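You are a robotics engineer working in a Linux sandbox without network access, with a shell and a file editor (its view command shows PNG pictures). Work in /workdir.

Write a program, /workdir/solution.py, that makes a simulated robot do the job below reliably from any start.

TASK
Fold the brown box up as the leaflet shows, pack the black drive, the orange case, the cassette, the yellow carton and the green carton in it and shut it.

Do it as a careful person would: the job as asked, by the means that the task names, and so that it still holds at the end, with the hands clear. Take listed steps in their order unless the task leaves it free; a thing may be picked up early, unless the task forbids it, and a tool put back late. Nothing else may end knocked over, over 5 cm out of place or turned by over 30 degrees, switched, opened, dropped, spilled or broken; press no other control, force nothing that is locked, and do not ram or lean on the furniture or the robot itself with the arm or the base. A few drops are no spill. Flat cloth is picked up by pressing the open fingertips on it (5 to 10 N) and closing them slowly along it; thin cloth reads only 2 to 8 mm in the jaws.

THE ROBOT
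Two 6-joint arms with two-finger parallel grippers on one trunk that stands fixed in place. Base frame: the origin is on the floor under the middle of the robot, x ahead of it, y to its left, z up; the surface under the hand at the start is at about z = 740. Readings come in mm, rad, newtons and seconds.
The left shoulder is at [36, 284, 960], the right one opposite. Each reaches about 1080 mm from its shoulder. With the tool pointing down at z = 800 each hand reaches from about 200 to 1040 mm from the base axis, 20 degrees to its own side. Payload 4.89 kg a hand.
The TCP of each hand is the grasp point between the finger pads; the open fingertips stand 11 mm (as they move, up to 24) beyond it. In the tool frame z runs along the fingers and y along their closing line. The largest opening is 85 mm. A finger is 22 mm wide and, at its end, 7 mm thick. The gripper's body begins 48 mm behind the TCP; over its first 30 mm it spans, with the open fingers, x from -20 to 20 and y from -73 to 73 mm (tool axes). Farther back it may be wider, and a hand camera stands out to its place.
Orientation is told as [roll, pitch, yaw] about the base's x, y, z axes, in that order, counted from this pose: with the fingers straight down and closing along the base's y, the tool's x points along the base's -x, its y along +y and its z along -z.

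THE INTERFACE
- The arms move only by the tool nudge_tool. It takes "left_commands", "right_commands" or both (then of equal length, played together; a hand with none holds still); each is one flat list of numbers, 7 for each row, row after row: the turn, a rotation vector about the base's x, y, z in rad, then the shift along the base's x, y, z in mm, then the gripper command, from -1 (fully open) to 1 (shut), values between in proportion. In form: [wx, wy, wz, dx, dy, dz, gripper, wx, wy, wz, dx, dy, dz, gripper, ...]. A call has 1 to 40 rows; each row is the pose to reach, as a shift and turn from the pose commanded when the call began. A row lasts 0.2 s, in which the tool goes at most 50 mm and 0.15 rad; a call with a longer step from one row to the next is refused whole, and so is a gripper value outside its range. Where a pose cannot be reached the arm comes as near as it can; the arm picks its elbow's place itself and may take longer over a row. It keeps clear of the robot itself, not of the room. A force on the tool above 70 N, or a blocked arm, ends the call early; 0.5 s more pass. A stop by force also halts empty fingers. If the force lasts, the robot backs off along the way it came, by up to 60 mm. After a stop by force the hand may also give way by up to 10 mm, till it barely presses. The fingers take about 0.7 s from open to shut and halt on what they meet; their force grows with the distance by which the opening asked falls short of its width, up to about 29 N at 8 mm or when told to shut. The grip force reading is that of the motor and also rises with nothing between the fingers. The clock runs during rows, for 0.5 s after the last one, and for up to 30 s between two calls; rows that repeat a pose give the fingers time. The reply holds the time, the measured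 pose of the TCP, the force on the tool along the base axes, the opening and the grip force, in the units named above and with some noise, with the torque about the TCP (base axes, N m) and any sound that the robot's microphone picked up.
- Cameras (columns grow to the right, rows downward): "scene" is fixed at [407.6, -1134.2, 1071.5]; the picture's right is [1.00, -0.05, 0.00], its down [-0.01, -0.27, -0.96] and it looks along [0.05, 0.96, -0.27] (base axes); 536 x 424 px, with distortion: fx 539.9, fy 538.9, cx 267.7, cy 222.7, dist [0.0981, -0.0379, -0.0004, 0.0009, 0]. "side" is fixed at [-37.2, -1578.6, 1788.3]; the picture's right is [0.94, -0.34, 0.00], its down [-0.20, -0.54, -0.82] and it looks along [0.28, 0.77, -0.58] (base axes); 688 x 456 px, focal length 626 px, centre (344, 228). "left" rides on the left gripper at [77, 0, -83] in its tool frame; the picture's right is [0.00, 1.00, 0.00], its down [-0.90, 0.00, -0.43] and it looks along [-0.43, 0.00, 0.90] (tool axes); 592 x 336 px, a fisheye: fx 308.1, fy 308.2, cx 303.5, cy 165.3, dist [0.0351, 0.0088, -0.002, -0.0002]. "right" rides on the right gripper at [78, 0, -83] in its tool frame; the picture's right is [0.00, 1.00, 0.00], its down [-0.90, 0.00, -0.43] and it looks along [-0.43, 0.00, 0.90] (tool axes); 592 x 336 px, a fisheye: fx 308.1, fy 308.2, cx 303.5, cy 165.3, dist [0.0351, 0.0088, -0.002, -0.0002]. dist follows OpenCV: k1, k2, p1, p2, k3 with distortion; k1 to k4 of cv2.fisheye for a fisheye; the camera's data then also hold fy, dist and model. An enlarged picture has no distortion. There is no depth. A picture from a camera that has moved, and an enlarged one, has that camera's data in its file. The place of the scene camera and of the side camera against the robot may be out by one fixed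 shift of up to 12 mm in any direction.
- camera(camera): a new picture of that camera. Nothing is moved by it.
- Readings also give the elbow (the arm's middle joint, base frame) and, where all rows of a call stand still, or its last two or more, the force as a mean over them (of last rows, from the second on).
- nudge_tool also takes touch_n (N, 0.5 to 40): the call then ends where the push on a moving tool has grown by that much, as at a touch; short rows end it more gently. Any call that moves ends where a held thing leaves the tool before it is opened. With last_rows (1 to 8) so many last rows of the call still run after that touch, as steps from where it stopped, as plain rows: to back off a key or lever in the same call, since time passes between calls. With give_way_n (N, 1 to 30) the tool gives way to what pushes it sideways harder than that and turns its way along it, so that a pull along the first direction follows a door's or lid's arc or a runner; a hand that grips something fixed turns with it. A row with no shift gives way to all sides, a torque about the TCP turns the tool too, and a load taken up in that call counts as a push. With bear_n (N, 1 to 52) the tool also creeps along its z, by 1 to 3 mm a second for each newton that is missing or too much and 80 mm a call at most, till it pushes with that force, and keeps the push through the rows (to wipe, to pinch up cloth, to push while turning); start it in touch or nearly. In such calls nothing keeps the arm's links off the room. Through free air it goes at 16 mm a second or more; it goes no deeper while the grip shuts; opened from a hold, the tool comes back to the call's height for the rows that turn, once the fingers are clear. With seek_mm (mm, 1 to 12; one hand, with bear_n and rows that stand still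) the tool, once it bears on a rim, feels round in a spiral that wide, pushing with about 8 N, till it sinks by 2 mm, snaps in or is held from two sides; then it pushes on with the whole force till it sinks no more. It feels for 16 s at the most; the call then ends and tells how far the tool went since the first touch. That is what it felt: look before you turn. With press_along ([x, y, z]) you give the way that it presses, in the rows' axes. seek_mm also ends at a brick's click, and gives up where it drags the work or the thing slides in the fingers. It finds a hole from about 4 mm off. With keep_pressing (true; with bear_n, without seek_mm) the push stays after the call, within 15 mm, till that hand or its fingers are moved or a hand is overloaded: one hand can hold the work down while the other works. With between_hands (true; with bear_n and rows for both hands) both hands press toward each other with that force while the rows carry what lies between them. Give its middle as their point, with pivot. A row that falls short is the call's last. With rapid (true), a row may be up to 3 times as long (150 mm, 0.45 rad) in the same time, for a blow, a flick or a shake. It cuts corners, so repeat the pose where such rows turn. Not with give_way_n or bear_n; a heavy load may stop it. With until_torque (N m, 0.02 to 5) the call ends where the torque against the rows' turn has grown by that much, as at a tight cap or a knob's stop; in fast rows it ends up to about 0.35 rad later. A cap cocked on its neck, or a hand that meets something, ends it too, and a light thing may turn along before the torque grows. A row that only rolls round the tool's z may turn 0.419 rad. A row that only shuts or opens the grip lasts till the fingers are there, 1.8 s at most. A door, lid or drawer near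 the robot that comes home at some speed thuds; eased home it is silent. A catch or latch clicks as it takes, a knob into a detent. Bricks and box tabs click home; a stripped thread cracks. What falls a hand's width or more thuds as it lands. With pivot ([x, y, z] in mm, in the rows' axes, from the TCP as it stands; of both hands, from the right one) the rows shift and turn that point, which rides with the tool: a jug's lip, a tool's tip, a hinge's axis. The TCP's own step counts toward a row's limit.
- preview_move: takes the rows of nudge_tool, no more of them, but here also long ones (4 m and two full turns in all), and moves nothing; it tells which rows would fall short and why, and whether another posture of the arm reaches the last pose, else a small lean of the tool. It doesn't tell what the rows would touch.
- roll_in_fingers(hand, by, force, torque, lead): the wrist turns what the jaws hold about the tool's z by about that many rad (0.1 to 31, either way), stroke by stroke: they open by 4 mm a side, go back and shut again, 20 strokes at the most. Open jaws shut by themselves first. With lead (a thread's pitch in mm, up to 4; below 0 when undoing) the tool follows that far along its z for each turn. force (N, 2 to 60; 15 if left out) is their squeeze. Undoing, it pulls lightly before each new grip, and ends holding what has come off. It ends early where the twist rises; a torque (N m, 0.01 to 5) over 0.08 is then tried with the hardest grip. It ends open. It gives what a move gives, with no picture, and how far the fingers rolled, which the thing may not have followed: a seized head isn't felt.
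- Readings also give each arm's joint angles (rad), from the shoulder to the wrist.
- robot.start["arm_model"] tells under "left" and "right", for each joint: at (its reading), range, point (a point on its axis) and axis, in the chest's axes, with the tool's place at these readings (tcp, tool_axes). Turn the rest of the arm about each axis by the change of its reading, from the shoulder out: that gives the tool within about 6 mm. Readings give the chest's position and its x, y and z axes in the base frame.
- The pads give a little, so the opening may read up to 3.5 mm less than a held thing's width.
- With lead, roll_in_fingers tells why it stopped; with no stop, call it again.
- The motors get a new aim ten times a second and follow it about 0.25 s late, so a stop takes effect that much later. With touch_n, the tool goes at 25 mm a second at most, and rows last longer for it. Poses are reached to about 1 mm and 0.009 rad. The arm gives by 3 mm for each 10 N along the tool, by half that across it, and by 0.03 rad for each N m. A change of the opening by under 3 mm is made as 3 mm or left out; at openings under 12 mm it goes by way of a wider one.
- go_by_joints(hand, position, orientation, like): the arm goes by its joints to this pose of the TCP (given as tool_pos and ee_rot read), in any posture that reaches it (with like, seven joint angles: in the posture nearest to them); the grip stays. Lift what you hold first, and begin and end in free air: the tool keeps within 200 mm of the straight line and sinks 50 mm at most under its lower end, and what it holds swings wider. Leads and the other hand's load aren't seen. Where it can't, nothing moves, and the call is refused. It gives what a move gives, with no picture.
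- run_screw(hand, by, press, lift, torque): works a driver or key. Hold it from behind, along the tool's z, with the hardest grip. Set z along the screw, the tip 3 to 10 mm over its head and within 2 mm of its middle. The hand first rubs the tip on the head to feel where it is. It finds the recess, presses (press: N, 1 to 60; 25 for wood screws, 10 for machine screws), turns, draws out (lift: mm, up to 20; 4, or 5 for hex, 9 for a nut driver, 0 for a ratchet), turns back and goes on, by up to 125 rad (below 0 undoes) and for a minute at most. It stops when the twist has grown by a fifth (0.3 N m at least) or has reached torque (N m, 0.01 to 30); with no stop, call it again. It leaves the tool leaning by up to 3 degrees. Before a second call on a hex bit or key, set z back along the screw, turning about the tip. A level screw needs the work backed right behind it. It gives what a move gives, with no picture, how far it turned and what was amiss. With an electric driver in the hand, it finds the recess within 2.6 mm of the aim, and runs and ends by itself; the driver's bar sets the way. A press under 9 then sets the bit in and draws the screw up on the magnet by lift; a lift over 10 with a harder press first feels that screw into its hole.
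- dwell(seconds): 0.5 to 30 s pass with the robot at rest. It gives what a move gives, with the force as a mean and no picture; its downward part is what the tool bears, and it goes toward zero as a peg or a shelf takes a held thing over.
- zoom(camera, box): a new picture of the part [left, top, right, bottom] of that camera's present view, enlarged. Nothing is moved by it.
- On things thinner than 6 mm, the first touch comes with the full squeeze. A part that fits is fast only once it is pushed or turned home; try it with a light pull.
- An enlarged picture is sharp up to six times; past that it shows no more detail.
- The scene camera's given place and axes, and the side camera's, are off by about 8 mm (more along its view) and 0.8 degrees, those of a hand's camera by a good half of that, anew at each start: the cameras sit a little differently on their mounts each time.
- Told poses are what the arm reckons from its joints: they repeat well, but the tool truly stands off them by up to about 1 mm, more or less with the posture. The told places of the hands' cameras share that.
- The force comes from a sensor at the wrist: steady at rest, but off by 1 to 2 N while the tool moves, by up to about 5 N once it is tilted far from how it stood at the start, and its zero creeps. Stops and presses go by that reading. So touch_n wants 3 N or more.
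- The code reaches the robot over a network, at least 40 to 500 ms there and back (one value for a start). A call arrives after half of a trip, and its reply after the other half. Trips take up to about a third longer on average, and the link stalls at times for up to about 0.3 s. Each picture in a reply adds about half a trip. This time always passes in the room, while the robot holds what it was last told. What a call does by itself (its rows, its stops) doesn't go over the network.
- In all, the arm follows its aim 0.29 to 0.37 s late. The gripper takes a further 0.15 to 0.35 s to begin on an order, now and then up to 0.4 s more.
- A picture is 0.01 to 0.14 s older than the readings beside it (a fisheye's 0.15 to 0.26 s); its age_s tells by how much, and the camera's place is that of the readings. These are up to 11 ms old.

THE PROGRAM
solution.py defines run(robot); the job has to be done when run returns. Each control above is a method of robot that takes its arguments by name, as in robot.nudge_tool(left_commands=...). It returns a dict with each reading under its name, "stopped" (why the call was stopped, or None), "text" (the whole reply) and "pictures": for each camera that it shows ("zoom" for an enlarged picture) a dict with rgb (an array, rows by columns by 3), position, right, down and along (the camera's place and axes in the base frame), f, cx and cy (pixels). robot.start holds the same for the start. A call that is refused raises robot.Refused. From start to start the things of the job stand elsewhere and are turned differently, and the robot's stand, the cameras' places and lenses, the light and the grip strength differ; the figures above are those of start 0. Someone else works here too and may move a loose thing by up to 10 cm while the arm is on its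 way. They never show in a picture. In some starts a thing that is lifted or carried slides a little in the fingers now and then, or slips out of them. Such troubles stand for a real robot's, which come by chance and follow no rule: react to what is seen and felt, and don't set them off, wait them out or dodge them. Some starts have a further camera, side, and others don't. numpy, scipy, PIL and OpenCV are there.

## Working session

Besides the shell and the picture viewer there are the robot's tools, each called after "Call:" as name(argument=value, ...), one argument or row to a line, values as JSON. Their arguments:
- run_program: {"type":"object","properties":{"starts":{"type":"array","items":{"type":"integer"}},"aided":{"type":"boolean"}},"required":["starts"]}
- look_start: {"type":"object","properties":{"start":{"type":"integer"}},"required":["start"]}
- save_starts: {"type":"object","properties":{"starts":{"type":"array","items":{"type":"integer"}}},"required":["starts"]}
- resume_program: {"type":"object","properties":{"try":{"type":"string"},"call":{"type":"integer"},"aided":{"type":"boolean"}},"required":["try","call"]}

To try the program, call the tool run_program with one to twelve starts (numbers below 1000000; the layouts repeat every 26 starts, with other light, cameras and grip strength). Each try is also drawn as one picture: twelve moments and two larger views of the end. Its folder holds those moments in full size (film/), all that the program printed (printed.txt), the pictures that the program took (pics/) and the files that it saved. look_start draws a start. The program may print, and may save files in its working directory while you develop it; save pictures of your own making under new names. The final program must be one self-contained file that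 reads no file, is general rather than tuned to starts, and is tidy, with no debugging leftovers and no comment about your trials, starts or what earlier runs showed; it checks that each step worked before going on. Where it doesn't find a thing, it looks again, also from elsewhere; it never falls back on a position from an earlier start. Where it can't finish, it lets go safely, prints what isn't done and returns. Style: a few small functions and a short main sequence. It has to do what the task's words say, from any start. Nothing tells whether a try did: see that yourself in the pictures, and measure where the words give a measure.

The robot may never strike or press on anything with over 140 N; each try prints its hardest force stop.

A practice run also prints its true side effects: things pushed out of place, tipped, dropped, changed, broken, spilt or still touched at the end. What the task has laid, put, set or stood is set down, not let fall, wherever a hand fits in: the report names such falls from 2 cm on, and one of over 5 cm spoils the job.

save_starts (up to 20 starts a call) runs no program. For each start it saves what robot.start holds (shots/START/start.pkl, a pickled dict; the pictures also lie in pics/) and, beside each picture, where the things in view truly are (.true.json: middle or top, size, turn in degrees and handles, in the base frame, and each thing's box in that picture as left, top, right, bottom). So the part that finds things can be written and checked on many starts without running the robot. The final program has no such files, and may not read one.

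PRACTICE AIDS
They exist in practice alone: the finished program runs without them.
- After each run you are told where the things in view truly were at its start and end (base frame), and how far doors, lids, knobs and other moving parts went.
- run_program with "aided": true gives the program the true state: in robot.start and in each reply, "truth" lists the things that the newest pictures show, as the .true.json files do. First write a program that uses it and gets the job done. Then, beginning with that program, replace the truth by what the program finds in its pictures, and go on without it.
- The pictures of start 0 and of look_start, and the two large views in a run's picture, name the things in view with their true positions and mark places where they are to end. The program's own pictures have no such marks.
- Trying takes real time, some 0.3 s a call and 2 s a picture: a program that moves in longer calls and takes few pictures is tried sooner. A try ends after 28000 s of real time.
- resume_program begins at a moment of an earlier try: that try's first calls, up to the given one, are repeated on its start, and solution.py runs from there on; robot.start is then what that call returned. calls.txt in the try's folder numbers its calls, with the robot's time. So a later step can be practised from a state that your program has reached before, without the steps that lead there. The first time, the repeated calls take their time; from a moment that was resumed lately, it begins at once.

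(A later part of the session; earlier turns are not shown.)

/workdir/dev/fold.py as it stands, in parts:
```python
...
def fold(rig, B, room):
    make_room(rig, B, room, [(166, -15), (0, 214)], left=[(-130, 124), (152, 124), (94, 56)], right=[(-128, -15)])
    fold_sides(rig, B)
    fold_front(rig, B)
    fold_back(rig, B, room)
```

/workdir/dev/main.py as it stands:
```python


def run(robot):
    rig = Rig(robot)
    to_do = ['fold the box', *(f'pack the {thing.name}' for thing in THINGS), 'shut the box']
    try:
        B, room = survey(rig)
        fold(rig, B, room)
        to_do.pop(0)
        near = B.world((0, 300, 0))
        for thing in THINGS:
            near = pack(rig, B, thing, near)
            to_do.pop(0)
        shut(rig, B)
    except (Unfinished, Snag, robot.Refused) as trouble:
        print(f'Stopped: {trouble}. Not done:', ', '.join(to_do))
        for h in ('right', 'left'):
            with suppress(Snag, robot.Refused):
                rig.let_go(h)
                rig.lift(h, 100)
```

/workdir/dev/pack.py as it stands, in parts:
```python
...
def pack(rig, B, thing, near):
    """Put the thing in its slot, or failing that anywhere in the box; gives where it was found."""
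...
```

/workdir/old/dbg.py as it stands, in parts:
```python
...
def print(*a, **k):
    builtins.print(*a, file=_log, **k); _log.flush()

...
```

```bash
cd /workdir && cut -c1-170 runs/037_start32/log.txt | head -90
```

```text
#249 559s find L [ -7.3 322.9 201.5] F[0.6 0.3 0.1] g0 fl=47 li=4 w+=93 w-=88 ri=88
  SPOT#250 cassette q0.83 0.88 0.73  err [1.1 1.9] -0.2 z752 tilt 0
#251 562s see L [ 19.5  29.6 177.8] F[ 0.5 -0.4 -0.6] g0 in=91 fr=89 s+=90 e+-=87 s-=90 e--=88 ba=24
  SEE#252 0.97 [] at [ 539.4 -232.9] -17.6 err [-0.6 -0.1  0.4] e+-=87/87 e++=88/nan s+=88/90 e--=88/88 e-+=88/nan s-=89/90 ri=90/88 in=90/91 fr=88/89 w+=91/nan w-=87/nan
#253 566s take L [-137.3  251.8  128.4] F[0.3 0.4 0.4] g85  thing [-137.5  250.    12. ] yaw 122 tilt 0
  SPOT#254 cassette q0.90 0.75 0.89  err [-0.2  2.2] -0.3 z752 tilt 0
#255 568s take L [-138.4  251.9   60.9] F[ 0.5  0.2 -0.2] g62  thing [-137.5  250.    12. ] yaw 122 tilt 0
#256 571s take L [-138.8  252.    10.7] F[ 0.2  0.1 -0.4] g62  thing [-137.5  250.    12. ] yaw 122 tilt 0
#257 573s take L [-138.7  252.     8.2] F[ 0.3  0.2 -0.2] g50  thing [-137.5  250.    12. ] yaw 122 tilt 0
#258 574s take L [-138.7  252.1   33. ] F[ 0.6 -0.2 -1.7] g50  thing [-137.5  250.    37. ] yaw 122 tilt 0
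#259 578s lower L [30.1 77.9 78.8] F[ 0.9 -0.  -0.1] g50  thing [31.4 78.1 81. ] yaw 10 tilt 0
#260 580s lower L [30.2 78.1 89. ] F[ 0.4  0.1 -0.1] g85  thing [36.9 61.  28. ] yaw 3 tilt 90
#261 582s lower L [30.1 78.  77.2] F[ 0.4  0.  -0. ] g38  thing [36.9 61.  28. ] yaw 3 tilt 90
  DROPPED cassette
#262 584s lower L [43.4 -2.  68. ] F[ 0.9  0.6 -0.4] g38  thing [36.9 61.  28. ] yaw 3 tilt 90
#263 586s bring L [43.3 -2.1 69.1] F[ 0.8  0.5 -0.4] g46  thing [36.9 61.  28. ] yaw 3 tilt 90
#264 587s bring L [ 43.1  -2.  139.8] F[ 0.6  0.4 -0.3] g46  thing [36.9 61.  28. ] yaw 3 tilt 90
#265 591s find L [-144.3  275.2  201.5] F[ 0.1  0.5 -0.1] g0 
  SPOT#266 cassette q-0.35 0.19 0.00 NOT FOUND err [-58.  138.5] -69.0 z768 tilt 90
#267 593s find L [-159.9  240.2  201.4] F[ 0.2  0.  -0.2] g0 
  SPOT#268 cassette q-0.35 0.19 0.00 NOT FOUND err [-98.  123.5] 15.0 z768 tilt 90
#269 595s find L [-201.9  372.9  201.7] F[ 0.   0.7 -0.8] g0 
  SPOT#270 cassette q0.00 0.26 0.55 NOT FOUND err [165.2 501.4] 7.2 z768 tilt 90
#271 598s find L [-117.6  106.   201.3] F[ 0.6 -0.5 -0.1] g0 
  SPOT#272 cassette q-0.35 0.31 0.31 NOT FOUND err [ 15.5 -39.2] 4.7 z768 tilt 90
#273 602s find L [-244.2  506.6  201.7] F[-0.2  1.2 -0.2] g0 
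  SPOT#274 cassette q0.00 0.32 0.36 NOT FOUND err [162.8 498.1] 2.4 z768 tilt 90
#275 606s find L [-74.9 -27.4 201.6] F[ 0.4 -0.1 -0.2] g0 
  SPOT#276 cassette q-0.35 0.32 0.53 NOT FOUND err [ 16.8 -17.2] 2.3 z768 tilt 90
  SPOT#276 cassette q-0.35 0.19 0.00 NOT FOUND err [-58.  138.5] -69.0 z768 tilt 90
  SPOT#276 cassette q-0.35 0.19 0.00 NOT FOUND err [-53.  158.5] -69.0 z768 tilt 90
  SPOT#276 cassette q-0.35 0.20 0.00 NOT FOUND err [-58. 181.] -69.0 z768 tilt 90
  SPOT#276 cassette q-0.35 0.19 0.00 NOT FOUND err [-98.  123.5] 15.0 z768 tilt 90
  SPOT#276 cassette q-0.35 0.19 0.00 NOT FOUND err [-105.5  156. ] 15.0 z768 tilt 90
  SPOT#276 cassette q-0.35 0.20 0.00 NOT FOUND err [-98.  168.5] 15.0 z768 tilt 90
  SPOT#276 cassette q0.00 0.26 0.55 NOT FOUND err [165.2 501.4] 7.2 z768 tilt 90
  SPOT#276 cassette q0.24 0.24 0.54 NOT FOUND err [130.4 490.7] 39.9 z768 tilt 90
  SPOT#276 cassette q0.25 0.25 0.36 NOT FOUND err [116.1 502. ] 10.1 z768 tilt 90
  SPOT#276 cassette q-0.35 0.31 0.31 NOT FOUND err [ 15.5 -39.2] 4.7 z768 tilt 90
  SPOT#276 cassette q0.61 0.61 0.67 NOT FOUND err [0.9 1. ] -0.4 z768 tilt 90
  SPOT#276 cassette q0.55 0.55 0.50 NOT FOUND err [-10.9  15.2] 1.9 z768 tilt 90
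  SPOT#276 cassette q0.00 0.32 0.36 NOT FOUND err [162.8 498.1] 2.4 z768 tilt 90
  SPOT#276 cassette q0.34 0.34 0.28 NOT FOUND err [130.5 510.1] 39.4 z768 tilt 90
  SPOT#276 cassette q0.27 0.30 0.17 NOT FOUND err [103.1 514.7] 41.2 z768 tilt 90
  SPOT#276 cassette q-0.35 0.32 0.53 NOT FOUND err [ 16.8 -17.2] 2.3 z768 tilt 90
  SPOT#276 cassette q0.63 0.63 0.91  err [ 0.5 -0.2] 1.4 z768 tilt 90
  SPOT#276 cassette q0.56 0.56 0.98 NOT FOUND err [-3.9  1. ] 1.1 z768 tilt 90
#277 612s see L [ 19.8  30.1 177.2] F[ 0.5 -0.  -0.6] g0 
  SEE#278 0.95 [] at [ 539.7 -233. ] -17.6 err [-0.3 -0.1  0.4] e+-=87/87 e++=88/nan s+=88/90 e--=88/88 e-+=88/nan s-=89/90 ri=90/88 in=90/91 fr=88/89 w+=91/nan w-=87/nan
#279 617s take L [ 37.4  60.7 156.4] F[ 1.   0.2 -0.1] g85  thing [36.6 61.  28. ] yaw 3 tilt 90
  SPOT#280 cassette q0.75 0.71 0.50  err [1.2 1.5] 2.2 z768 tilt 90
#281 618s take L [37.4 62.2 96. ] F[-0.4  0.6 -0.5] g85  thing [36.6 61.  28. ] yaw 3 tilt 90
#282 621s take L [37.  62.  46.1] F[-0.1  0.6  0.1] g85  thing [36.6 61.  28. ] yaw 3 tilt 90
#283 623s take L [37.1 62.  41.5] F[0.  0.6 0.5] g72  thing [37.5 61.3 28. ] yaw 84 tilt 90
#284 624s take L [36.9 62.6 65.7] F[ 0.9 -0.  -0.6] g72  thing [36.6 61.  52. ] yaw 93 tilt 90
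#285 629s lower L [-137.   251.9   75.9] F[ 0.8  0.1 -1.1] g72  thing [-146.2  246.3   67. ] yaw 121 tilt 145
    STOP stopped in row 11 (left hand): the force on the tool changed by as much as was asked; the commanded pose now lies on the row's line, as far along as t
#286 632s lower L [-136.8  251.6   34.1] F[ 1.2 -0.5  0.6] g72  thing [-145.2  246.6   25. ] yaw 121 tilt 146
#287 634s lay_flat L [-134.7  253.    35.9] F[ 1.4  0.  -0.3] g81 
#288 635s lay_flat L [-85.6 283.5  76. ] F[ 0.5  0.3 -1. ] g81 
#289 640s find L [-144.2  274.5  201.8] F[0.6 0.1 0.5] g0 
  SPOT#290 cassette q0.77 0.62 0.89  err [0.5 1.7] -0.4 z752 tilt 180
#291 643s see L [ 19.8  29.5 177.6] F[ 0.7 -0.3 -0.4] g0 
  SEE#292 0.95 [] at [ 539.7 -233. ] -17.6 err [-0.3 -0.1  0.4] e+-=87/87 e++=88/nan s+=88/90 e--=88/88 e-+=88/nan s-=89/90 ri=90/88 in=90/91 fr=88/89 w+=91/nan w-=87/nan
#293 646s take L [-142.2  251.1  122.9] F[ 0.5 -0.   0.6] g85  thing [-142.   249.7   12. ] yaw 123 tilt 180
  SPOT#294 cassette q0.71 0.56 0.72  err [-0.7  0.2] -0.1 z752 tilt 180
#295 648s take L [-143.3  249.2   62.4] F[ 0.3 -0.1 -0.4] g85  thing [-142.   249.7   12. ] yaw 123 tilt 180
#296 651s take L [-142.7  249.4   12.5] F[ 0.8  0.2 -0.2] g85  thing [-142.   249.7   12. ] yaw 123 tilt 180
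#297 653s take L [-142.7  249.4    8.3] F[0.5 0.6 0.5] g72  thing [-142.   249.7   12. ] yaw 123 tilt 180
#298 654s take L [-142.6  249.5   32.3] F[ 0.2  1.  -0.9] g72  thing [-142.   249.7   36. ] yaw 123 tilt 180
#299 656s lower L [-137.4  252.1   70.9] F[ 0.3  0.5 -0.7] g72  thing [-136.6  252.5   75. ] yaw 122 tilt 180
#300 659s lower L [-137.5  251.9    9.3] F[ 0.2 -0.2  0.5] g72  thing [-136.6  252.5   13. ] yaw 122 tilt 180
#301 661s bring L [-137.5  251.9   12.3] F[ 0.3 -0.1  0.6] g81  thing [-136.6  252.5   12. ] yaw 122 tilt 180
#302 662s bring L [-137.7  252.    82.2] F[ 0.4  0.  -1.2] g81  thing [-136.6  252.5   12. ] yaw 122 tilt 180
#303 666s find L [-144.3  274.8  202.1] F[ 0.2  0.3 -0.1] g0 
  SPOT#304 cassette q0.75 0.60 0.91  err [0.1 1.7] -0.6 z752 tilt 180
#305 670s see L [ 19.4  30.6 177.6] F[ 0.6 -0.3 -1.1] g0 
  SEE#306 0.95 [] at [ 539.5 -232.9] -17.6 err [-0.5 -0.1  0.4] e+-=87/87 e++=88/nan s+=88/90 e--=88/88 e-+=88/nan s-=89/90 ri=90/88 in=90/91 fr=88/89 w+=91/nan w-=87/nan
#307 674s take L [-136.4  254.3  128.7] F[ 0.2 -0.4 -0.2] g85  thing [-136.4  252.5   12. ] yaw 122 tilt 180
  SPOT#308 cassette q0.63 0.48 0.89  err [-0.   2.2] -0.4 z752 tilt 180
#309 676s take L [-136.8  254.8   60.6] F[0.6 0.6 0.2] g62  thing [-136.4  252.5   12. ] yaw 122 tilt 180
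#310 678s take L [-136.9  254.9   10. ] F[ 0.   0.5 -0.6] g62  thing [-136.4  252.5   12. ] yaw 122 tilt 180
#311 680s take L [-136.8  254.9    7.8] F[ 0.   0.6 -0. ] g50  thing [-135.4  252.8   12. ] yaw 121 tilt 180
#312 682s take L [-137.   254.8   32.3] F[ 0.7  0.3 -0.7] g50  thing [-136.4  252.5   37. ] yaw 121 tilt 180
#313 685s lower L [43.1 -2.5 70.8] F[ 1.1 -0.3 -0.1] g50  thing [45.4 -2.4 76. ] yaw -0 tilt 180
#314 688s lower L [43.3 -2.4  8.6] F[ 0.8  0.4 -0.1] g50  thing [45.4 -2.4 13. ] yaw -0 tilt 180
#315 690s bring L [43.4 -2.5 10.4] F[0.9 0.1 0.2] g59  thing [45.4 -2.4 11. ] yaw -0 tilt 180
#316 692s bring L [42.8 -2.1 80.3] F[ 0.2  0.3 -0.6] g59  thing [45.4 -2.4 11. ] yaw -0 tilt 180
#317 695s find L [ 35.9  20.5 202.5] F[-0.4 -0.4 -0.8] g0 
  SPOT#318 cassette q0.73 0.58 0.87  err [0.3 1.9] -0.1 z751 tilt 180
```

View /workdir/runs/037_start32/film.png

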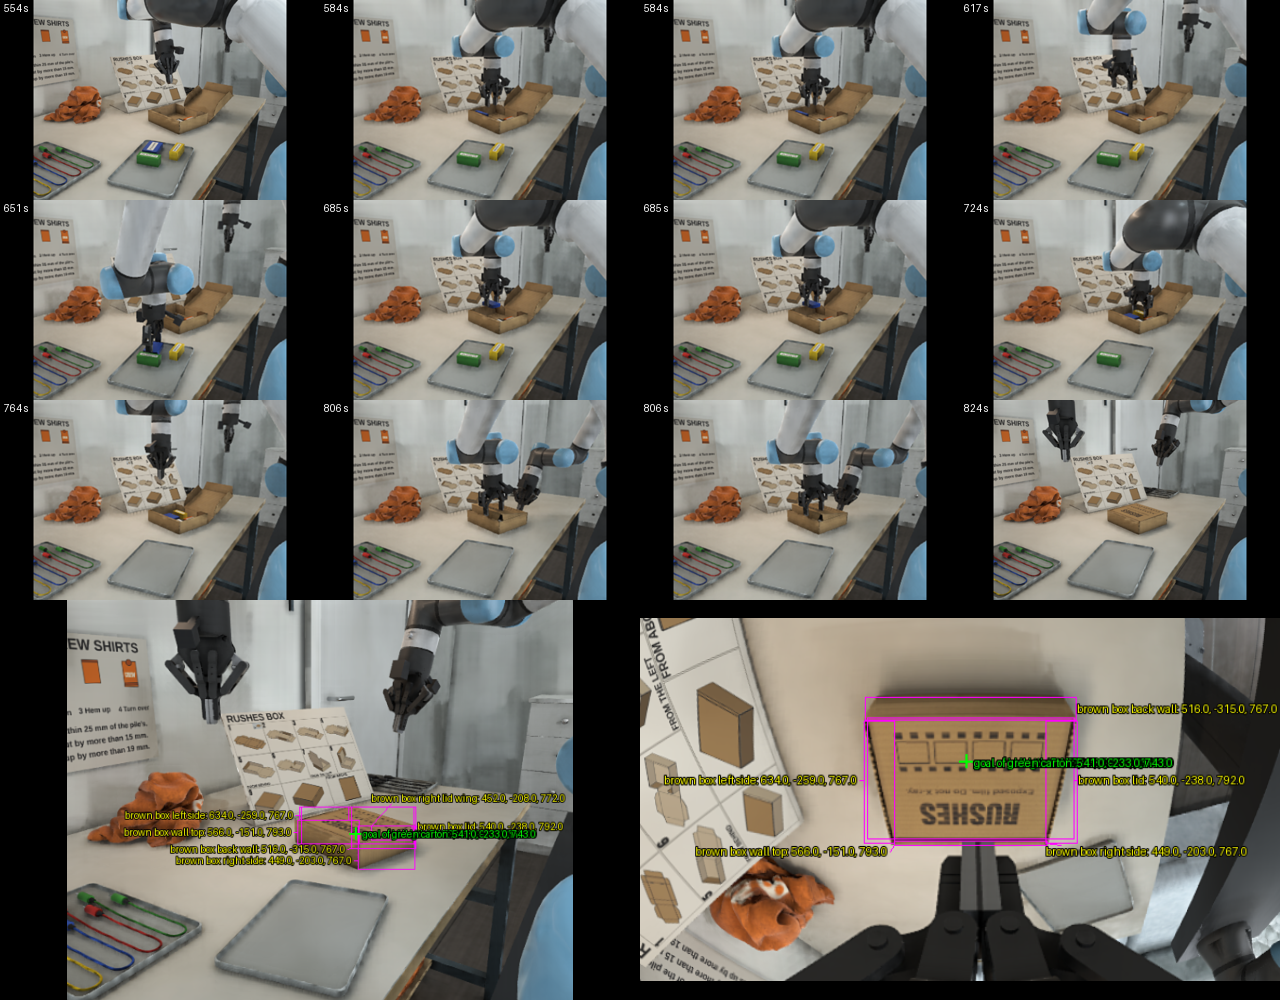

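```bash
cd /workdir && mkdir -p old/dev_037 && cp dev/*.py old/dev_037/ && cat > final.sh <<'E'
#!/bin/bash
cd /workdir; cat dev/motion.py dev/vision.py dev/fold.py dev/pack.py dev/close.py dev/main.py > solution.py
python3 -c "exec(open('solution.py').read())"; awk 'length>120{print FILENAME": "FNR}' solution.py; wc solution.py
python3 - <<'P'
import ast,re
src=open('/workdir/solution.py').read(); t=ast.parse(src)
names=[n.name for n in ast.walk(t) if isinstance(n,(ast.FunctionDef,ast.ClassDef))]+[x.id for n in t.body if isinstance(n,ast.Assign) for x in ast.walk(n.targets[0]) if isinstance(x,ast.Name)]
print('unused:',[n for n in names if len(re.findall(r'\b'+n+r'\b',src))<2 and not n.startswith('__')])
print('longest:',sorted(((n.end_lineno-n.lineno+1,n.name) for n in t.body if isinstance(n,ast.FunctionDef)),reverse=True)[:6])
P
grep -n "truth\|open(\|print" solution.py
E
chmod +x final.sh && ./final.sh; grep -n -B3 -A3 "^def run" solution.py
```

```text
  989  5658 42525 solution.py
unused: []
longest: [(30, 'fold_front'), (27, 'fold_back'), (23, 'fold_ears'), (22, 'silhouette'), (21, 'best_place'), (19, 'shut')]
985:        print(f'Stopped: {trouble}. Not done:', ', '.join(to_do))
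969-    until(rig, 'left', 'the lid does not stay shut', act, closed)
970-
971-
972:def run(robot):
973-    rig = Rig(robot)
974-    to_do = ['fold the box', *(f'pack the {thing.name}' for thing in THINGS), 'shut the box']
975-    try:
```

Call:
run_program(
  starts=[121,113,129,104,106,108,110,115,117,119,124,126],
  aided=false,
)

```text
start 121: the program ran to its end; ended at 831 s after 347 calls; force stops 0; side effects: none; picture: runs/038_start121/film.png
truly, at the start (base frame, mm): brown box middle [441.0, -282.0, 741.0], turned -161.0 degrees; black drive middle [425.0, 4.0, 752.0], turned -179.0 degrees; brown box inside top [441.0, -283.0, 743.0], turned -161.0 degrees; orange case middle [342.0, -5.0, 752.0], turned 173.0 degrees; cassette middle [352.0, 145.0, 752.0], turned 180.0 degrees; yellow carton middle [435.0, 142.0, 757.0], turned 174.0 degrees; green carton middle [367.0, 69.0, 757.0], turned -90.0 degrees; green audio lead middle [611.0, 175.0, 746.0]; red audio lead middle [611.0, 219.0, 746.0]; green audio plug middle [691.0, 160.0, 751.0], turned 90.0 degrees; brown box left back ear middle [592.0, -348.0, 741.0], turned to 0.0 degrees (shut 90.0, open 0.0); brown box back wall middle [477.0, -388.0, 741.0], turned to -0.0 degrees (shut 90.0, open 0.0); blue audio lead middle [611.0, 263.0, 746.0]; red audio plug middle [691.0, 204.0, 751.0], turned 90.0 degrees; audio lead tray middle [650.0, 238.0, 745.0], turned -90.0 degrees; rushes tray middle [387.0, 74.0, 745.0], turned 178.0 degrees
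truly, at the end (base frame, mm): brown box middle [506.0, -255.0, 741.0], turned 179.0 degrees; black drive middle [462.0, -241.0, 751.0], turned -92.0 degrees; brown box inside top [506.0, -256.0, 743.0], turned 179.0 degrees; orange case middle [468.0, -299.0, 751.0], turned 178.0 degrees; cassette middle [548.0, -257.0, 751.0], turned -91.0 degrees; yellow carton middle [539.0, -308.0, 756.0], turned 89.0 degrees; green carton middle [542.0, -204.0, 756.0], turned -91.0 degrees; brown box back wall middle [504.0, -342.0, 767.0], turned to 87.5 degrees (shut 90.0, open 0.0); brown box lid middle [506.0, -262.0, 792.0], turned to 92.6 degrees (shut 90.0, open 0.0); brown box right back ear middle [436.0, -336.0, 767.0], turned to 89.5 degrees (shut 90.0, open 0.0); brown box left back ear middle [572.0, -340.0, 767.0], turned to 89.4 degrees (shut 90.0, open 0.0); brown box right lid wing middle [414.0, -256.0, 772.0], turned to 90.1 degrees (shut 90.0, open 0.0); brown box left lid wing middle [597.0, -261.0, 772.0], turned to 92.5 degrees (shut 90.0, open 0.0); brown box right side middle [409.0, -252.0, 767.0], turned to 89.8 degrees (shut 90.0, open 0.0); brown box left side middle [603.0, -257.0, 767.0], turned to 89.6 degrees (shut 90.0, open 0.0); brown box wall top middle [508.0, -171.0, 793.0], turned to 86.1 degrees (shut 90.0, open 0.0)
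truly, parts that move: brown box left back ear turns from 90 (shut) to 0 (open) degrees: 0 at the start, -50.5 to 151.2 on the way, 89.4 at the end; brown box back wall turns from 90 (shut) to 0 (open) degrees: -0 at the start, -2.8 to 90.5 on the way, 87.5 at the end; brown box left lid wing turns from 90 (shut) to 0 (open) degrees: 0 at the start, 0 to 160 on the way, 92.5 at the end; brown box lid turns from 90 (shut) to 0 (open) degrees: 0 at the start, -0.6 to 92.6 on the way, 92.6 at the end; brown box left side turns from 90 (shut) to 0 (open) degrees: 0 at the start, 0 to 152.6 on the way, 89.6 at the end; brown box right back ear turns from 90 (shut) to 0 (open) degrees: 0 at the start, -55.1 to 150.3 on the way, 89.5 at the end; brown box left front ear turns from 90 (shut) to 0 (open) degrees: -0 at the start, -50.5 to 150.2 on the way, 89.6 at the end; brown box right side turns from 90 (shut) to 0 (open) degrees: 0 at the start, 0 to 153.8 on the way, 89.8 at the end

start 113: the program ran to its end; ended at 780 s after 317 calls; force stops 0; side effects: none; picture: runs/038_start113/film.png
truly, at the start (base frame, mm): brown box middle [456.0, -201.0, 741.0], turned -160.0 degrees; black drive middle [602.0, 195.0, 752.0], turned -71.0 degrees; brown box inside top [457.0, -202.0, 743.0], turned -160.0 degrees; orange case middle [636.0, 120.0, 752.0], turned -79.0 degrees; cassette middle [491.0, 82.0, 752.0], turned -72.0 degrees; yellow carton middle [468.0, 161.0, 757.0], turned -78.0 degrees; green carton middle [559.0, 120.0, 757.0], turned 18.0 degrees; brown box left back ear middle [609.0, -264.0, 741.0], turned to 0.0 degrees (shut 90.0, open 0.0); brown box back wall middle [495.0, -306.0, 741.0], turned to -0.0 degrees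 (shut 90.0, open 0.0); brown box left lid wing middle [638.0, -371.0, 741.0], turned to 0.0 degrees (shut 90.0, open 0.0); brown box left side middle [571.0, -159.0, 741.0], turned to 0.0 degrees (shut 90.0, open 0.0); brown box lid middle [531.0, -407.0, 741.0], turned to 0.0 degrees (shut 90.0, open 0.0); box leaflet middle [829.0, -323.0, 873.0], turned -96.0 degrees; rushes tray middle [548.0, 138.0, 745.0], turned -74.0 degrees; brown box right back ear middle [380.0, -347.0, 741.0], turned to 0.0 degrees (shut 90.0, open 0.0); brown box right lid wing middle [427.0, -448.0, 741.0], turned to 0.0 degrees (shut 90.0, open 0.0)
truly, at the end (base frame, mm): brown box middle [467.0, -201.0, 741.0], turned -159.0 degrees; black drive middle [422.0, -204.0, 751.0], turned -69.0 degrees; brown box inside top [468.0, -203.0, 743.0], turned -159.0 degrees; orange case middle [451.0, -256.0, 751.0], turned -159.0 degrees; cassette middle [508.0, -188.0, 751.0], turned -69.0 degrees; yellow carton middle [519.0, -238.0, 756.0], turned -69.0 degrees; green carton middle [481.0, -141.0, 756.0], turned -69.0 degrees; brown box back wall middle [499.0, -283.0, 767.0], turned to 87.5 degrees (shut 90.0, open 0.0); brown box lid middle [470.0, -208.0, 793.0], turned to 92.4 degrees (shut 90.0, open 0.0); brown box right back ear middle [434.0, -303.0, 767.0], turned to 89.5 degrees (shut 90.0, open 0.0); brown box left back ear middle [561.0, -254.0, 767.0], turned to 89.5 degrees (shut 90.0, open 0.0); brown box right lid wing middle [383.0, -238.0, 773.0], turned to 90.8 degrees (shut 90.0, open 0.0); brown box left lid wing middle [554.0, -171.0, 773.0], turned to 91.1 degrees (shut 90.0, open 0.0); brown box right side middle [377.0, -236.0, 767.0], turned to 89.8 degrees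 (shut 90.0, open 0.0); brown box left side middle [557.0, -166.0, 767.0], turned to 89.8 degrees (shut 90.0, open 0.0); brown box wall top middle [437.0, -123.0, 792.0], turned to 92.0 degrees (shut 90.0, open 0.0)
truly, parts that move: brown box left back ear turns from 90 (shut) to 0 (open) degrees: 0 at the start, -58.2 to 152.3 on the way, 89.5 at the end; brown box back wall turns from 90 (shut) to 0 (open) degrees: -0 at the start, -0.8 to 90.5 on the way, 87.5 at the end; brown box left lid wing turns from 90 (shut) to 0 (open) degrees: 0 at the start, 0 to 157.6 on the way, 91.1 at the end; brown box left side turns from 90 (shut) to 0 (open) degrees: 0 at the start, 0 to 154.8 on the way, 89.8 at the end; brown box lid turns from 90 (shut) to 0 (open) degrees: 0 at the start, -0.5 to 92.4 on the way, 92.4 at the end; brown box right back ear turns from 90 (shut) to 0 (open) degrees: 0 at the start, -62.9 to 152.5 on the way, 89.5 at the end; brown box right lid wing turns from 90 (shut) to 0 (open) degrees: 0 at the start, 0 to 157.2 on the way, 90.8 at the end; brown box lid flap turns from 90 (shut) to 0 (open) degrees: 0 at the start, 0 to 104.4 on the way, 86.9 at the end

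start 129: the program ran to its end; ended at 700 s after 329 calls; force stops 0; side effects: none; picture: runs/038_start129/film.png
truly, at the start (base frame, mm): brown box middle [588.0, -209.0, 741.0], turned -162.0 degrees; black drive middle [604.0, 184.0, 752.0], turned -83.0 degrees; brown box inside top [589.0, -211.0, 743.0], turned -162.0 degrees; orange case middle [621.0, 103.0, 752.0], turned -91.0 degrees; cassette middle [471.0, 97.0, 752.0], turned -84.0 degrees; yellow carton middle [466.0, 180.0, 757.0], turned -90.0 degrees; green carton middle [546.0, 120.0, 757.0], turned 6.0 degrees; blue audio lead middle [711.0, 363.0, 746.0]; yellow audio lead middle [711.0, 407.0, 746.0]; red audio lead middle [711.0, 319.0, 746.0]; audio lead tray middle [750.0, 338.0, 745.0], turned -90.0 degrees; blue audio plug middle [791.0, 348.0, 751.0], turned 90.0 degrees; yellow audio plug middle [791.0, 392.0, 751.0], turned 90.0 degrees; green audio lead middle [711.0, 275.0, 746.0]; red audio plug middle [791.0, 304.0, 751.0], turned 90.0 degrees; box leaflet middle [898.0, -398.0, 873.0], turned -94.0 degrees
truly, at the end (base frame, mm): brown box middle [577.0, -207.0, 741.0], turned -166.0 degrees; black drive middle [530.0, -206.0, 751.0], turned -76.0 degrees; brown box inside top [577.0, -209.0, 743.0], turned -166.0 degrees; orange case middle [553.0, -261.0, 751.0], turned -166.0 degrees; cassette middle [619.0, -199.0, 751.0], turned -76.0 degrees; yellow carton middle [624.0, -251.0, 756.0], turned -75.0 degrees; green carton middle [599.0, -149.0, 756.0], turned -76.0 degrees; brown box back wall middle [599.0, -292.0, 767.0], turned to 87.5 degrees (shut 90.0, open 0.0); brown box lid middle [579.0, -214.0, 792.0], turned to 92.7 degrees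 (shut 90.0, open 0.0); brown box right back ear middle [532.0, -305.0, 767.0], turned to 89.5 degrees (shut 90.0, open 0.0); brown box left back ear middle [663.0, -271.0, 767.0], turned to 89.5 degrees (shut 90.0, open 0.0); brown box right lid wing middle [489.0, -234.0, 772.0], turned to 89.9 degrees (shut 90.0, open 0.0); brown box left lid wing middle [667.0, -188.0, 772.0], turned to 89.4 degrees (shut 90.0, open 0.0); brown box right side middle [484.0, -231.0, 767.0], turned to 90.6 degrees (shut 90.0, open 0.0); brown box left side middle [671.0, -184.0, 767.0], turned to 89.8 degrees (shut 90.0, open 0.0); brown box wall top middle [556.0, -126.0, 793.0], turned to 88.0 degrees (shut 90.0, open 0.0)
truly, parts that move: brown box lid turns from 90 (shut) to 0 (open) degrees: 0 at the start, -0.2 to 92.7 on the way, 92.7 at the end; brown box left lid wing turns from 90 (shut) to 0 (open) degrees: 0 at the start, 0 to 155.2 on the way, 89.4 at the end; brown box back wall turns from 90 (shut) to 0 (open) degrees: -0 at the start, -0.6 to 90.5 on the way, 87.5 at the end; brown box left back ear turns from 90 (shut) to 0 (open) degrees: 0 at the start, -53.8 to 151.9 on the way, 89.5 at the end; brown box lid flap turns from 90 (shut) to 0 (open) degrees: 0 at the start, 0 to 106 on the way, 86.6 at the end; brown box right lid wing turns from 90 (shut) to 0 (open) degrees: 0 at the start, 0 to 156 on the way, 89.9 at the end; brown box left side turns from 90 (shut) to 0 (open) degrees: 0 at the start, 0 to 153.5 on the way, 89.8 at the end; brown box right side turns from 90 (shut) to 0 (open) degrees: 0 at the start, 0 to 154.7 on the way, 90.6 at the end

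start 104: the program ran to its end; ended at 749 s after 337 calls; force stops 0; side effects: none; picture: runs/038_start104/film.png
truly, at the start (base frame, mm): brown box middle [410.0, -282.0, 741.0], turned 158.0 degrees; black drive middle [498.0, 90.0, 752.0], turned -87.0 degrees; brown box inside top [409.0, -284.0, 743.0], turned 158.0 degrees; orange case middle [510.0, 8.0, 752.0], turned -95.0 degrees; cassette middle [360.0, 12.0, 752.0], turned -88.0 degrees; yellow carton middle [360.0, 95.0, 757.0], turned -94.0 degrees; green carton middle [436.0, 30.0, 757.0], turned 2.0 degrees; brown box left back ear middle [480.0, -432.0, 741.0], turned to 0.0 degrees (shut 90.0, open 0.0); brown box left side middle [523.0, -329.0, 741.0], turned to 0.0 degrees (shut 90.0, open 0.0); brown box back wall middle [367.0, -386.0, 741.0], turned to -0.0 degrees (shut 90.0, open 0.0); box leaflet middle [735.0, -479.0, 873.0], turned -84.0 degrees; brown box left lid wing middle [428.0, -531.0, 741.0], turned to 0.0 degrees (shut 90.0, open 0.0); brown box left front ear middle [566.0, -225.0, 741.0], turned to -0.0 degrees (shut 90.0, open 0.0); green audio lead middle [611.0, 175.0, 746.0]; brown box lid middle [326.0, -485.0, 741.0], turned to -0.0 degrees (shut 90.0, open 0.0); rushes tray middle [430.0, 50.0, 745.0], turned -90.0 degrees
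truly, at the end (base frame, mm): brown box middle [522.0, -215.0, 741.0], turned 168.0 degrees; black drive middle [481.0, -193.0, 751.0], turned -102.0 degrees; brown box inside top [521.0, -217.0, 743.0], turned 168.0 degrees; orange case middle [477.0, -251.0, 751.0], turned 167.0 degrees; cassette middle [563.0, -227.0, 751.0], turned -103.0 degrees; yellow carton middle [544.0, -274.0, 756.0], turned -102.0 degrees; green carton middle [567.0, -173.0, 756.0], turned -102.0 degrees; brown box back wall middle [503.0, -301.0, 767.0], turned to 87.5 degrees (shut 90.0, open 0.0); brown box lid middle [520.0, -222.0, 792.0], turned to 92.5 degrees (shut 90.0, open 0.0); brown box right back ear middle [437.0, -282.0, 767.0], turned to 89.4 degrees (shut 90.0, open 0.0); brown box left back ear middle [570.0, -312.0, 767.0], turned to 89.4 degrees (shut 90.0, open 0.0); brown box right lid wing middle [431.0, -199.0, 773.0], turned to 89.5 degrees (shut 90.0, open 0.0); brown box left lid wing middle [610.0, -239.0, 773.0], turned to 91.2 degrees (shut 90.0, open 0.0); brown box right side middle [427.0, -195.0, 767.0], turned to 89.6 degrees (shut 90.0, open 0.0); brown box left side middle [616.0, -236.0, 767.0], turned to 89.7 degrees (shut 90.0, open 0.0); brown box wall top middle [539.0, -134.0, 793.0], turned to 88.3 degrees (shut 90.0, open 0.0)
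truly, parts that move: brown box left back ear turns from 90 (shut) to 0 (open) degrees: 0 at the start, -62.9 to 149.7 on the way, 89.4 at the end; brown box left side turns from 90 (shut) to 0 (open) degrees: 0 at the start, 0 to 156.2 on the way, 89.7 at the end; brown box back wall turns from 90 (shut) to 0 (open) degrees: -0 at the start, -1 to 90.5 on the way, 87.5 at the end; brown box left lid wing turns from 90 (shut) to 0 (open) degrees: 0 at the start, 0 to 158.3 on the way, 91.2 at the end; brown box left front ear turns from 90 (shut) to 0 (open) degrees: -0 at the start, -62.9 to 150.2 on the way, 89.6 at the end; brown box lid turns from 90 (shut) to 0 (open) degrees: -0 at the start, -0.4 to 92.5 on the way, 92.5 at the end; brown box front wall turns from 90 (shut) to 0 (open) degrees: -0 at the start, -0.1 to 90.5 on the way, 89.4 at the end; brown box wall top turns from 90 (shut) to 0 (open) degrees: -0 at the start, -0 to 95.1 on the way, 88.3 at the end

start 106: the program ran to its end; ended at 794 s after 376 calls; force stops 0; side effects: none; picture: runs/038_start106/film.png
truly, at the start (base frame, mm): brown box middle [421.0, -126.0, 741.0], turned 160.0 degrees; black drive middle [448.0, 240.0, 752.0], turned -87.0 degrees; brown box inside top [421.0, -128.0, 743.0], turned 160.0 degrees; orange case middle [460.0, 158.0, 752.0], turned -95.0 degrees; cassette middle [310.0, 162.0, 752.0], turned -88.0 degrees; yellow carton middle [310.0, 245.0, 757.0], turned -94.0 degrees; green carton middle [386.0, 180.0, 757.0], turned 2.0 degrees; brown box left side middle [536.0, -169.0, 741.0], turned to 0.0 degrees (shut 90.0, open 0.0); brown box left front ear middle [575.0, -63.0, 741.0], turned to -0.0 degrees (shut 90.0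, open 0.0); brown box front wall middle [460.0, -21.0, 741.0], turned to -0.0 degrees (shut 90.0, open 0.0); brown box left back ear middle [496.0, -273.0, 741.0], turned to 0.0 degrees (shut 90.0, open 0.0); brown box wall top middle [471.0, 6.0, 741.0], turned to -0.0 degrees (shut 90.0, open 0.0); box leaflet middle [678.0, -341.0, 873.0], turned -88.0 degrees; brown box inner wall middle [480.0, 33.0, 741.0], turned to -0.0 degrees (shut 90.0, open 0.0); brown box back wall middle [382.0, -231.0, 741.0], turned to -0.0 degrees (shut 90.0, open 0.0); blue audio lead middle [561.0, 412.0, 746.0]
truly, at the end (base frame, mm): brown box middle [464.0, -108.0, 741.0], turned 180.0 degrees; black drive middle [420.0, -94.0, 751.0], turned -91.0 degrees; brown box inside top [464.0, -109.0, 743.0], turned 180.0 degrees; orange case middle [428.0, -153.0, 751.0], turned 179.0 degrees; cassette middle [508.0, -110.0, 751.0], turned -91.0 degrees; yellow carton middle [499.0, -162.0, 756.0], turned -91.0 degrees; green carton middle [500.0, -57.0, 756.0], turned -90.0 degrees; brown box back wall middle [464.0, -195.0, 767.0], turned to 87.5 degrees (shut 90.0, open 0.0); brown box lid middle [464.0, -115.0, 792.0], turned to 92.8 degrees (shut 90.0, open 0.0); brown box right back ear middle [396.0, -191.0, 767.0], turned to 89.4 degrees (shut 90.0, open 0.0); brown box left back ear middle [532.0, -192.0, 767.0], turned to 89.4 degrees (shut 90.0, open 0.0); brown box right lid wing middle [372.0, -111.0, 772.0], turned to 89.7 degrees (shut 90.0, open 0.0); brown box left lid wing middle [555.0, -112.0, 772.0], turned to 92.7 degrees (shut 90.0, open 0.0); brown box right side middle [368.0, -107.0, 767.0], turned to 89.6 degrees (shut 90.0, open 0.0); brown box left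 side middle [561.0, -108.0, 767.0], turned to 89.7 degrees (shut 90.0, open 0.0); box leaflet middle [678.0, -341.0, 873.0], turned -88.0 degrees
truly, parts that move: brown box left side turns from 90 (shut) to 0 (open) degrees: 0 at the start, 0 to 156.9 on the way, 89.7 at the end; brown box left front ear turns from 90 (shut) to 0 (open) degrees: -0 at the start, -65.2 to 150.3 on the way, 89.6 at the end; brown box front wall turns from 90 (shut) to 0 (open) degrees: -0 at the start, -0.1 to 90.5 on the way, 89.5 at the end; brown box left back ear turns from 90 (shut) to 0 (open) degrees: 0 at the start, -65.2 to 152.3 on the way, 89.4 at the end; brown box wall top turns from 90 (shut) to 0 (open) degrees: -0 at the start, -0 to 95.1 on the way, 87.6 at the end; brown box inner wall turns from 90 (shut) to 0 (open) degrees: -0 at the start, -0 to 154.7 on the way, 92.2 at the end; brown box back wall turns from 90 (shut) to 0 (open) degrees: -0 at the start, -1.8 to 90.5 on the way, 87.5 at the end; brown box right side turns from 90 (shut) to 0 (open) degrees: 0 at the start, 0 to 153.2 on the way, 89.6 at the end

start 108: the program ran to its end; ended at 781 s after 335 calls; force stops 0; side effects: none; picture: runs/038_start108/film.png
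truly, at the start (base frame, mm): brown box middle [349.0, -161.0, 741.0], turned -170.0 degrees; black drive middle [366.0, 150.0, 752.0], turned 174.0 degrees; brown box inside top [349.0, -162.0, 743.0], turned -170.0 degrees; orange case middle [283.0, 152.0, 752.0], turned 166.0 degrees; cassette middle [311.0, 299.0, 752.0], turned 173.0 degrees; yellow carton middle [393.0, 286.0, 757.0], turned 167.0 degrees; green carton middle [317.0, 221.0, 757.0], turned -97.0 degrees; yellow audio lead middle [561.0, 406.0, 746.0]; blue audio lead middle [561.0, 362.0, 746.0]; red audio lead middle [561.0, 318.0, 746.0]; yellow audio plug middle [641.0, 392.0, 751.0], turned 90.0 degrees; audio lead tray middle [600.0, 338.0, 745.0], turned -90.0 degrees; brown box left side middle [469.0, -140.0, 741.0], turned to 0.0 degrees (shut 90.0, open 0.0); blue audio plug middle [641.0, 348.0, 751.0], turned 90.0 degrees; green audio lead middle [561.0, 274.0, 746.0]; brown box left front ear middle [451.0, -29.0, 741.0], turned to -0.0 degrees (shut 90.0, open 0.0)
truly, at the end (base frame, mm): brown box middle [449.0, -98.0, 741.0], turned -177.0 degrees; black drive middle [405.0, -86.0, 751.0], turned -93.0 degrees; brown box inside top [449.0, -100.0, 743.0], turned -177.0 degrees; orange case middle [415.0, -146.0, 751.0], turned -177.0 degrees; cassette middle [493.0, -97.0, 751.0], turned -87.0 degrees; yellow carton middle [487.0, -149.0, 756.0], turned 93.0 degrees; green carton middle [481.0, -45.0, 756.0], turned -87.0 degrees; brown box back wall middle [453.0, -186.0, 767.0], turned to 87.5 degrees (shut 90.0, open 0.0); brown box lid middle [449.0, -105.0, 792.0], turned to 92.7 degrees (shut 90.0, open 0.0); brown box right back ear middle [385.0, -185.0,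 767.0], turned to 89.4 degrees (shut 90.0, open 0.0); brown box left back ear middle [521.0, -178.0, 767.0], turned to 89.4 degrees (shut 90.0, open 0.0); brown box right lid wing middle [357.0, -107.0, 772.0], turned to 90.2 degrees (shut 90.0, open 0.0); brown box left lid wing middle [540.0, -97.0, 772.0], turned to 91.2 degrees (shut 90.0, open 0.0); brown box right side middle [352.0, -103.0, 767.0], turned to 89.6 degrees (shut 90.0, open 0.0); brown box left side middle [545.0, -93.0, 767.0], turned to 89.6 degrees (shut 90.0, open 0.0); brown box wall top middle [444.0, -15.0, 793.0], turned to 87.4 degrees (shut 90.0, open 0.0)
truly, parts that move: brown box left side turns from 90 (shut) to 0 (open) degrees: 0 at the start, 0 to 153.1 on the way, 89.6 at the end; brown box left front ear turns from 90 (shut) to 0 (open) degrees: -0 at the start, -52.3 to 149.4 on the way, 89.6 at the end; brown box left back ear turns from 90 (shut) to 0 (open) degrees: 0 at the start, -52.3 to 149.1 on the way, 89.4 at the end; brown box left lid wing turns from 90 (shut) to 0 (open) degrees: 0 at the start, 0 to 158 on the way, 91.2 at the end; brown box back wall turns from 90 (shut) to 0 (open) degrees: -0 at the start, -1.1 to 90.5 on the way, 87.5 at the end; brown box right side turns from 90 (shut) to 0 (open) degrees: 0 at the start, 0 to 152.4 on the way, 89.6 at the end; brown box front wall turns from 90 (shut) to 0 (open) degrees: -0 at the start, -0.1 to 90.5 on the way, 89.5 at the end; brown box right back ear turns from 90 (shut) to 0 (open) degrees: 0 at the start, -50.2 to 151.1 on the way, 89.4 at the end

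start 110: the program ran to its end; ended at 831 s after 338 calls; force stops 0; side effects: none; picture: runs/038_start110/film.png
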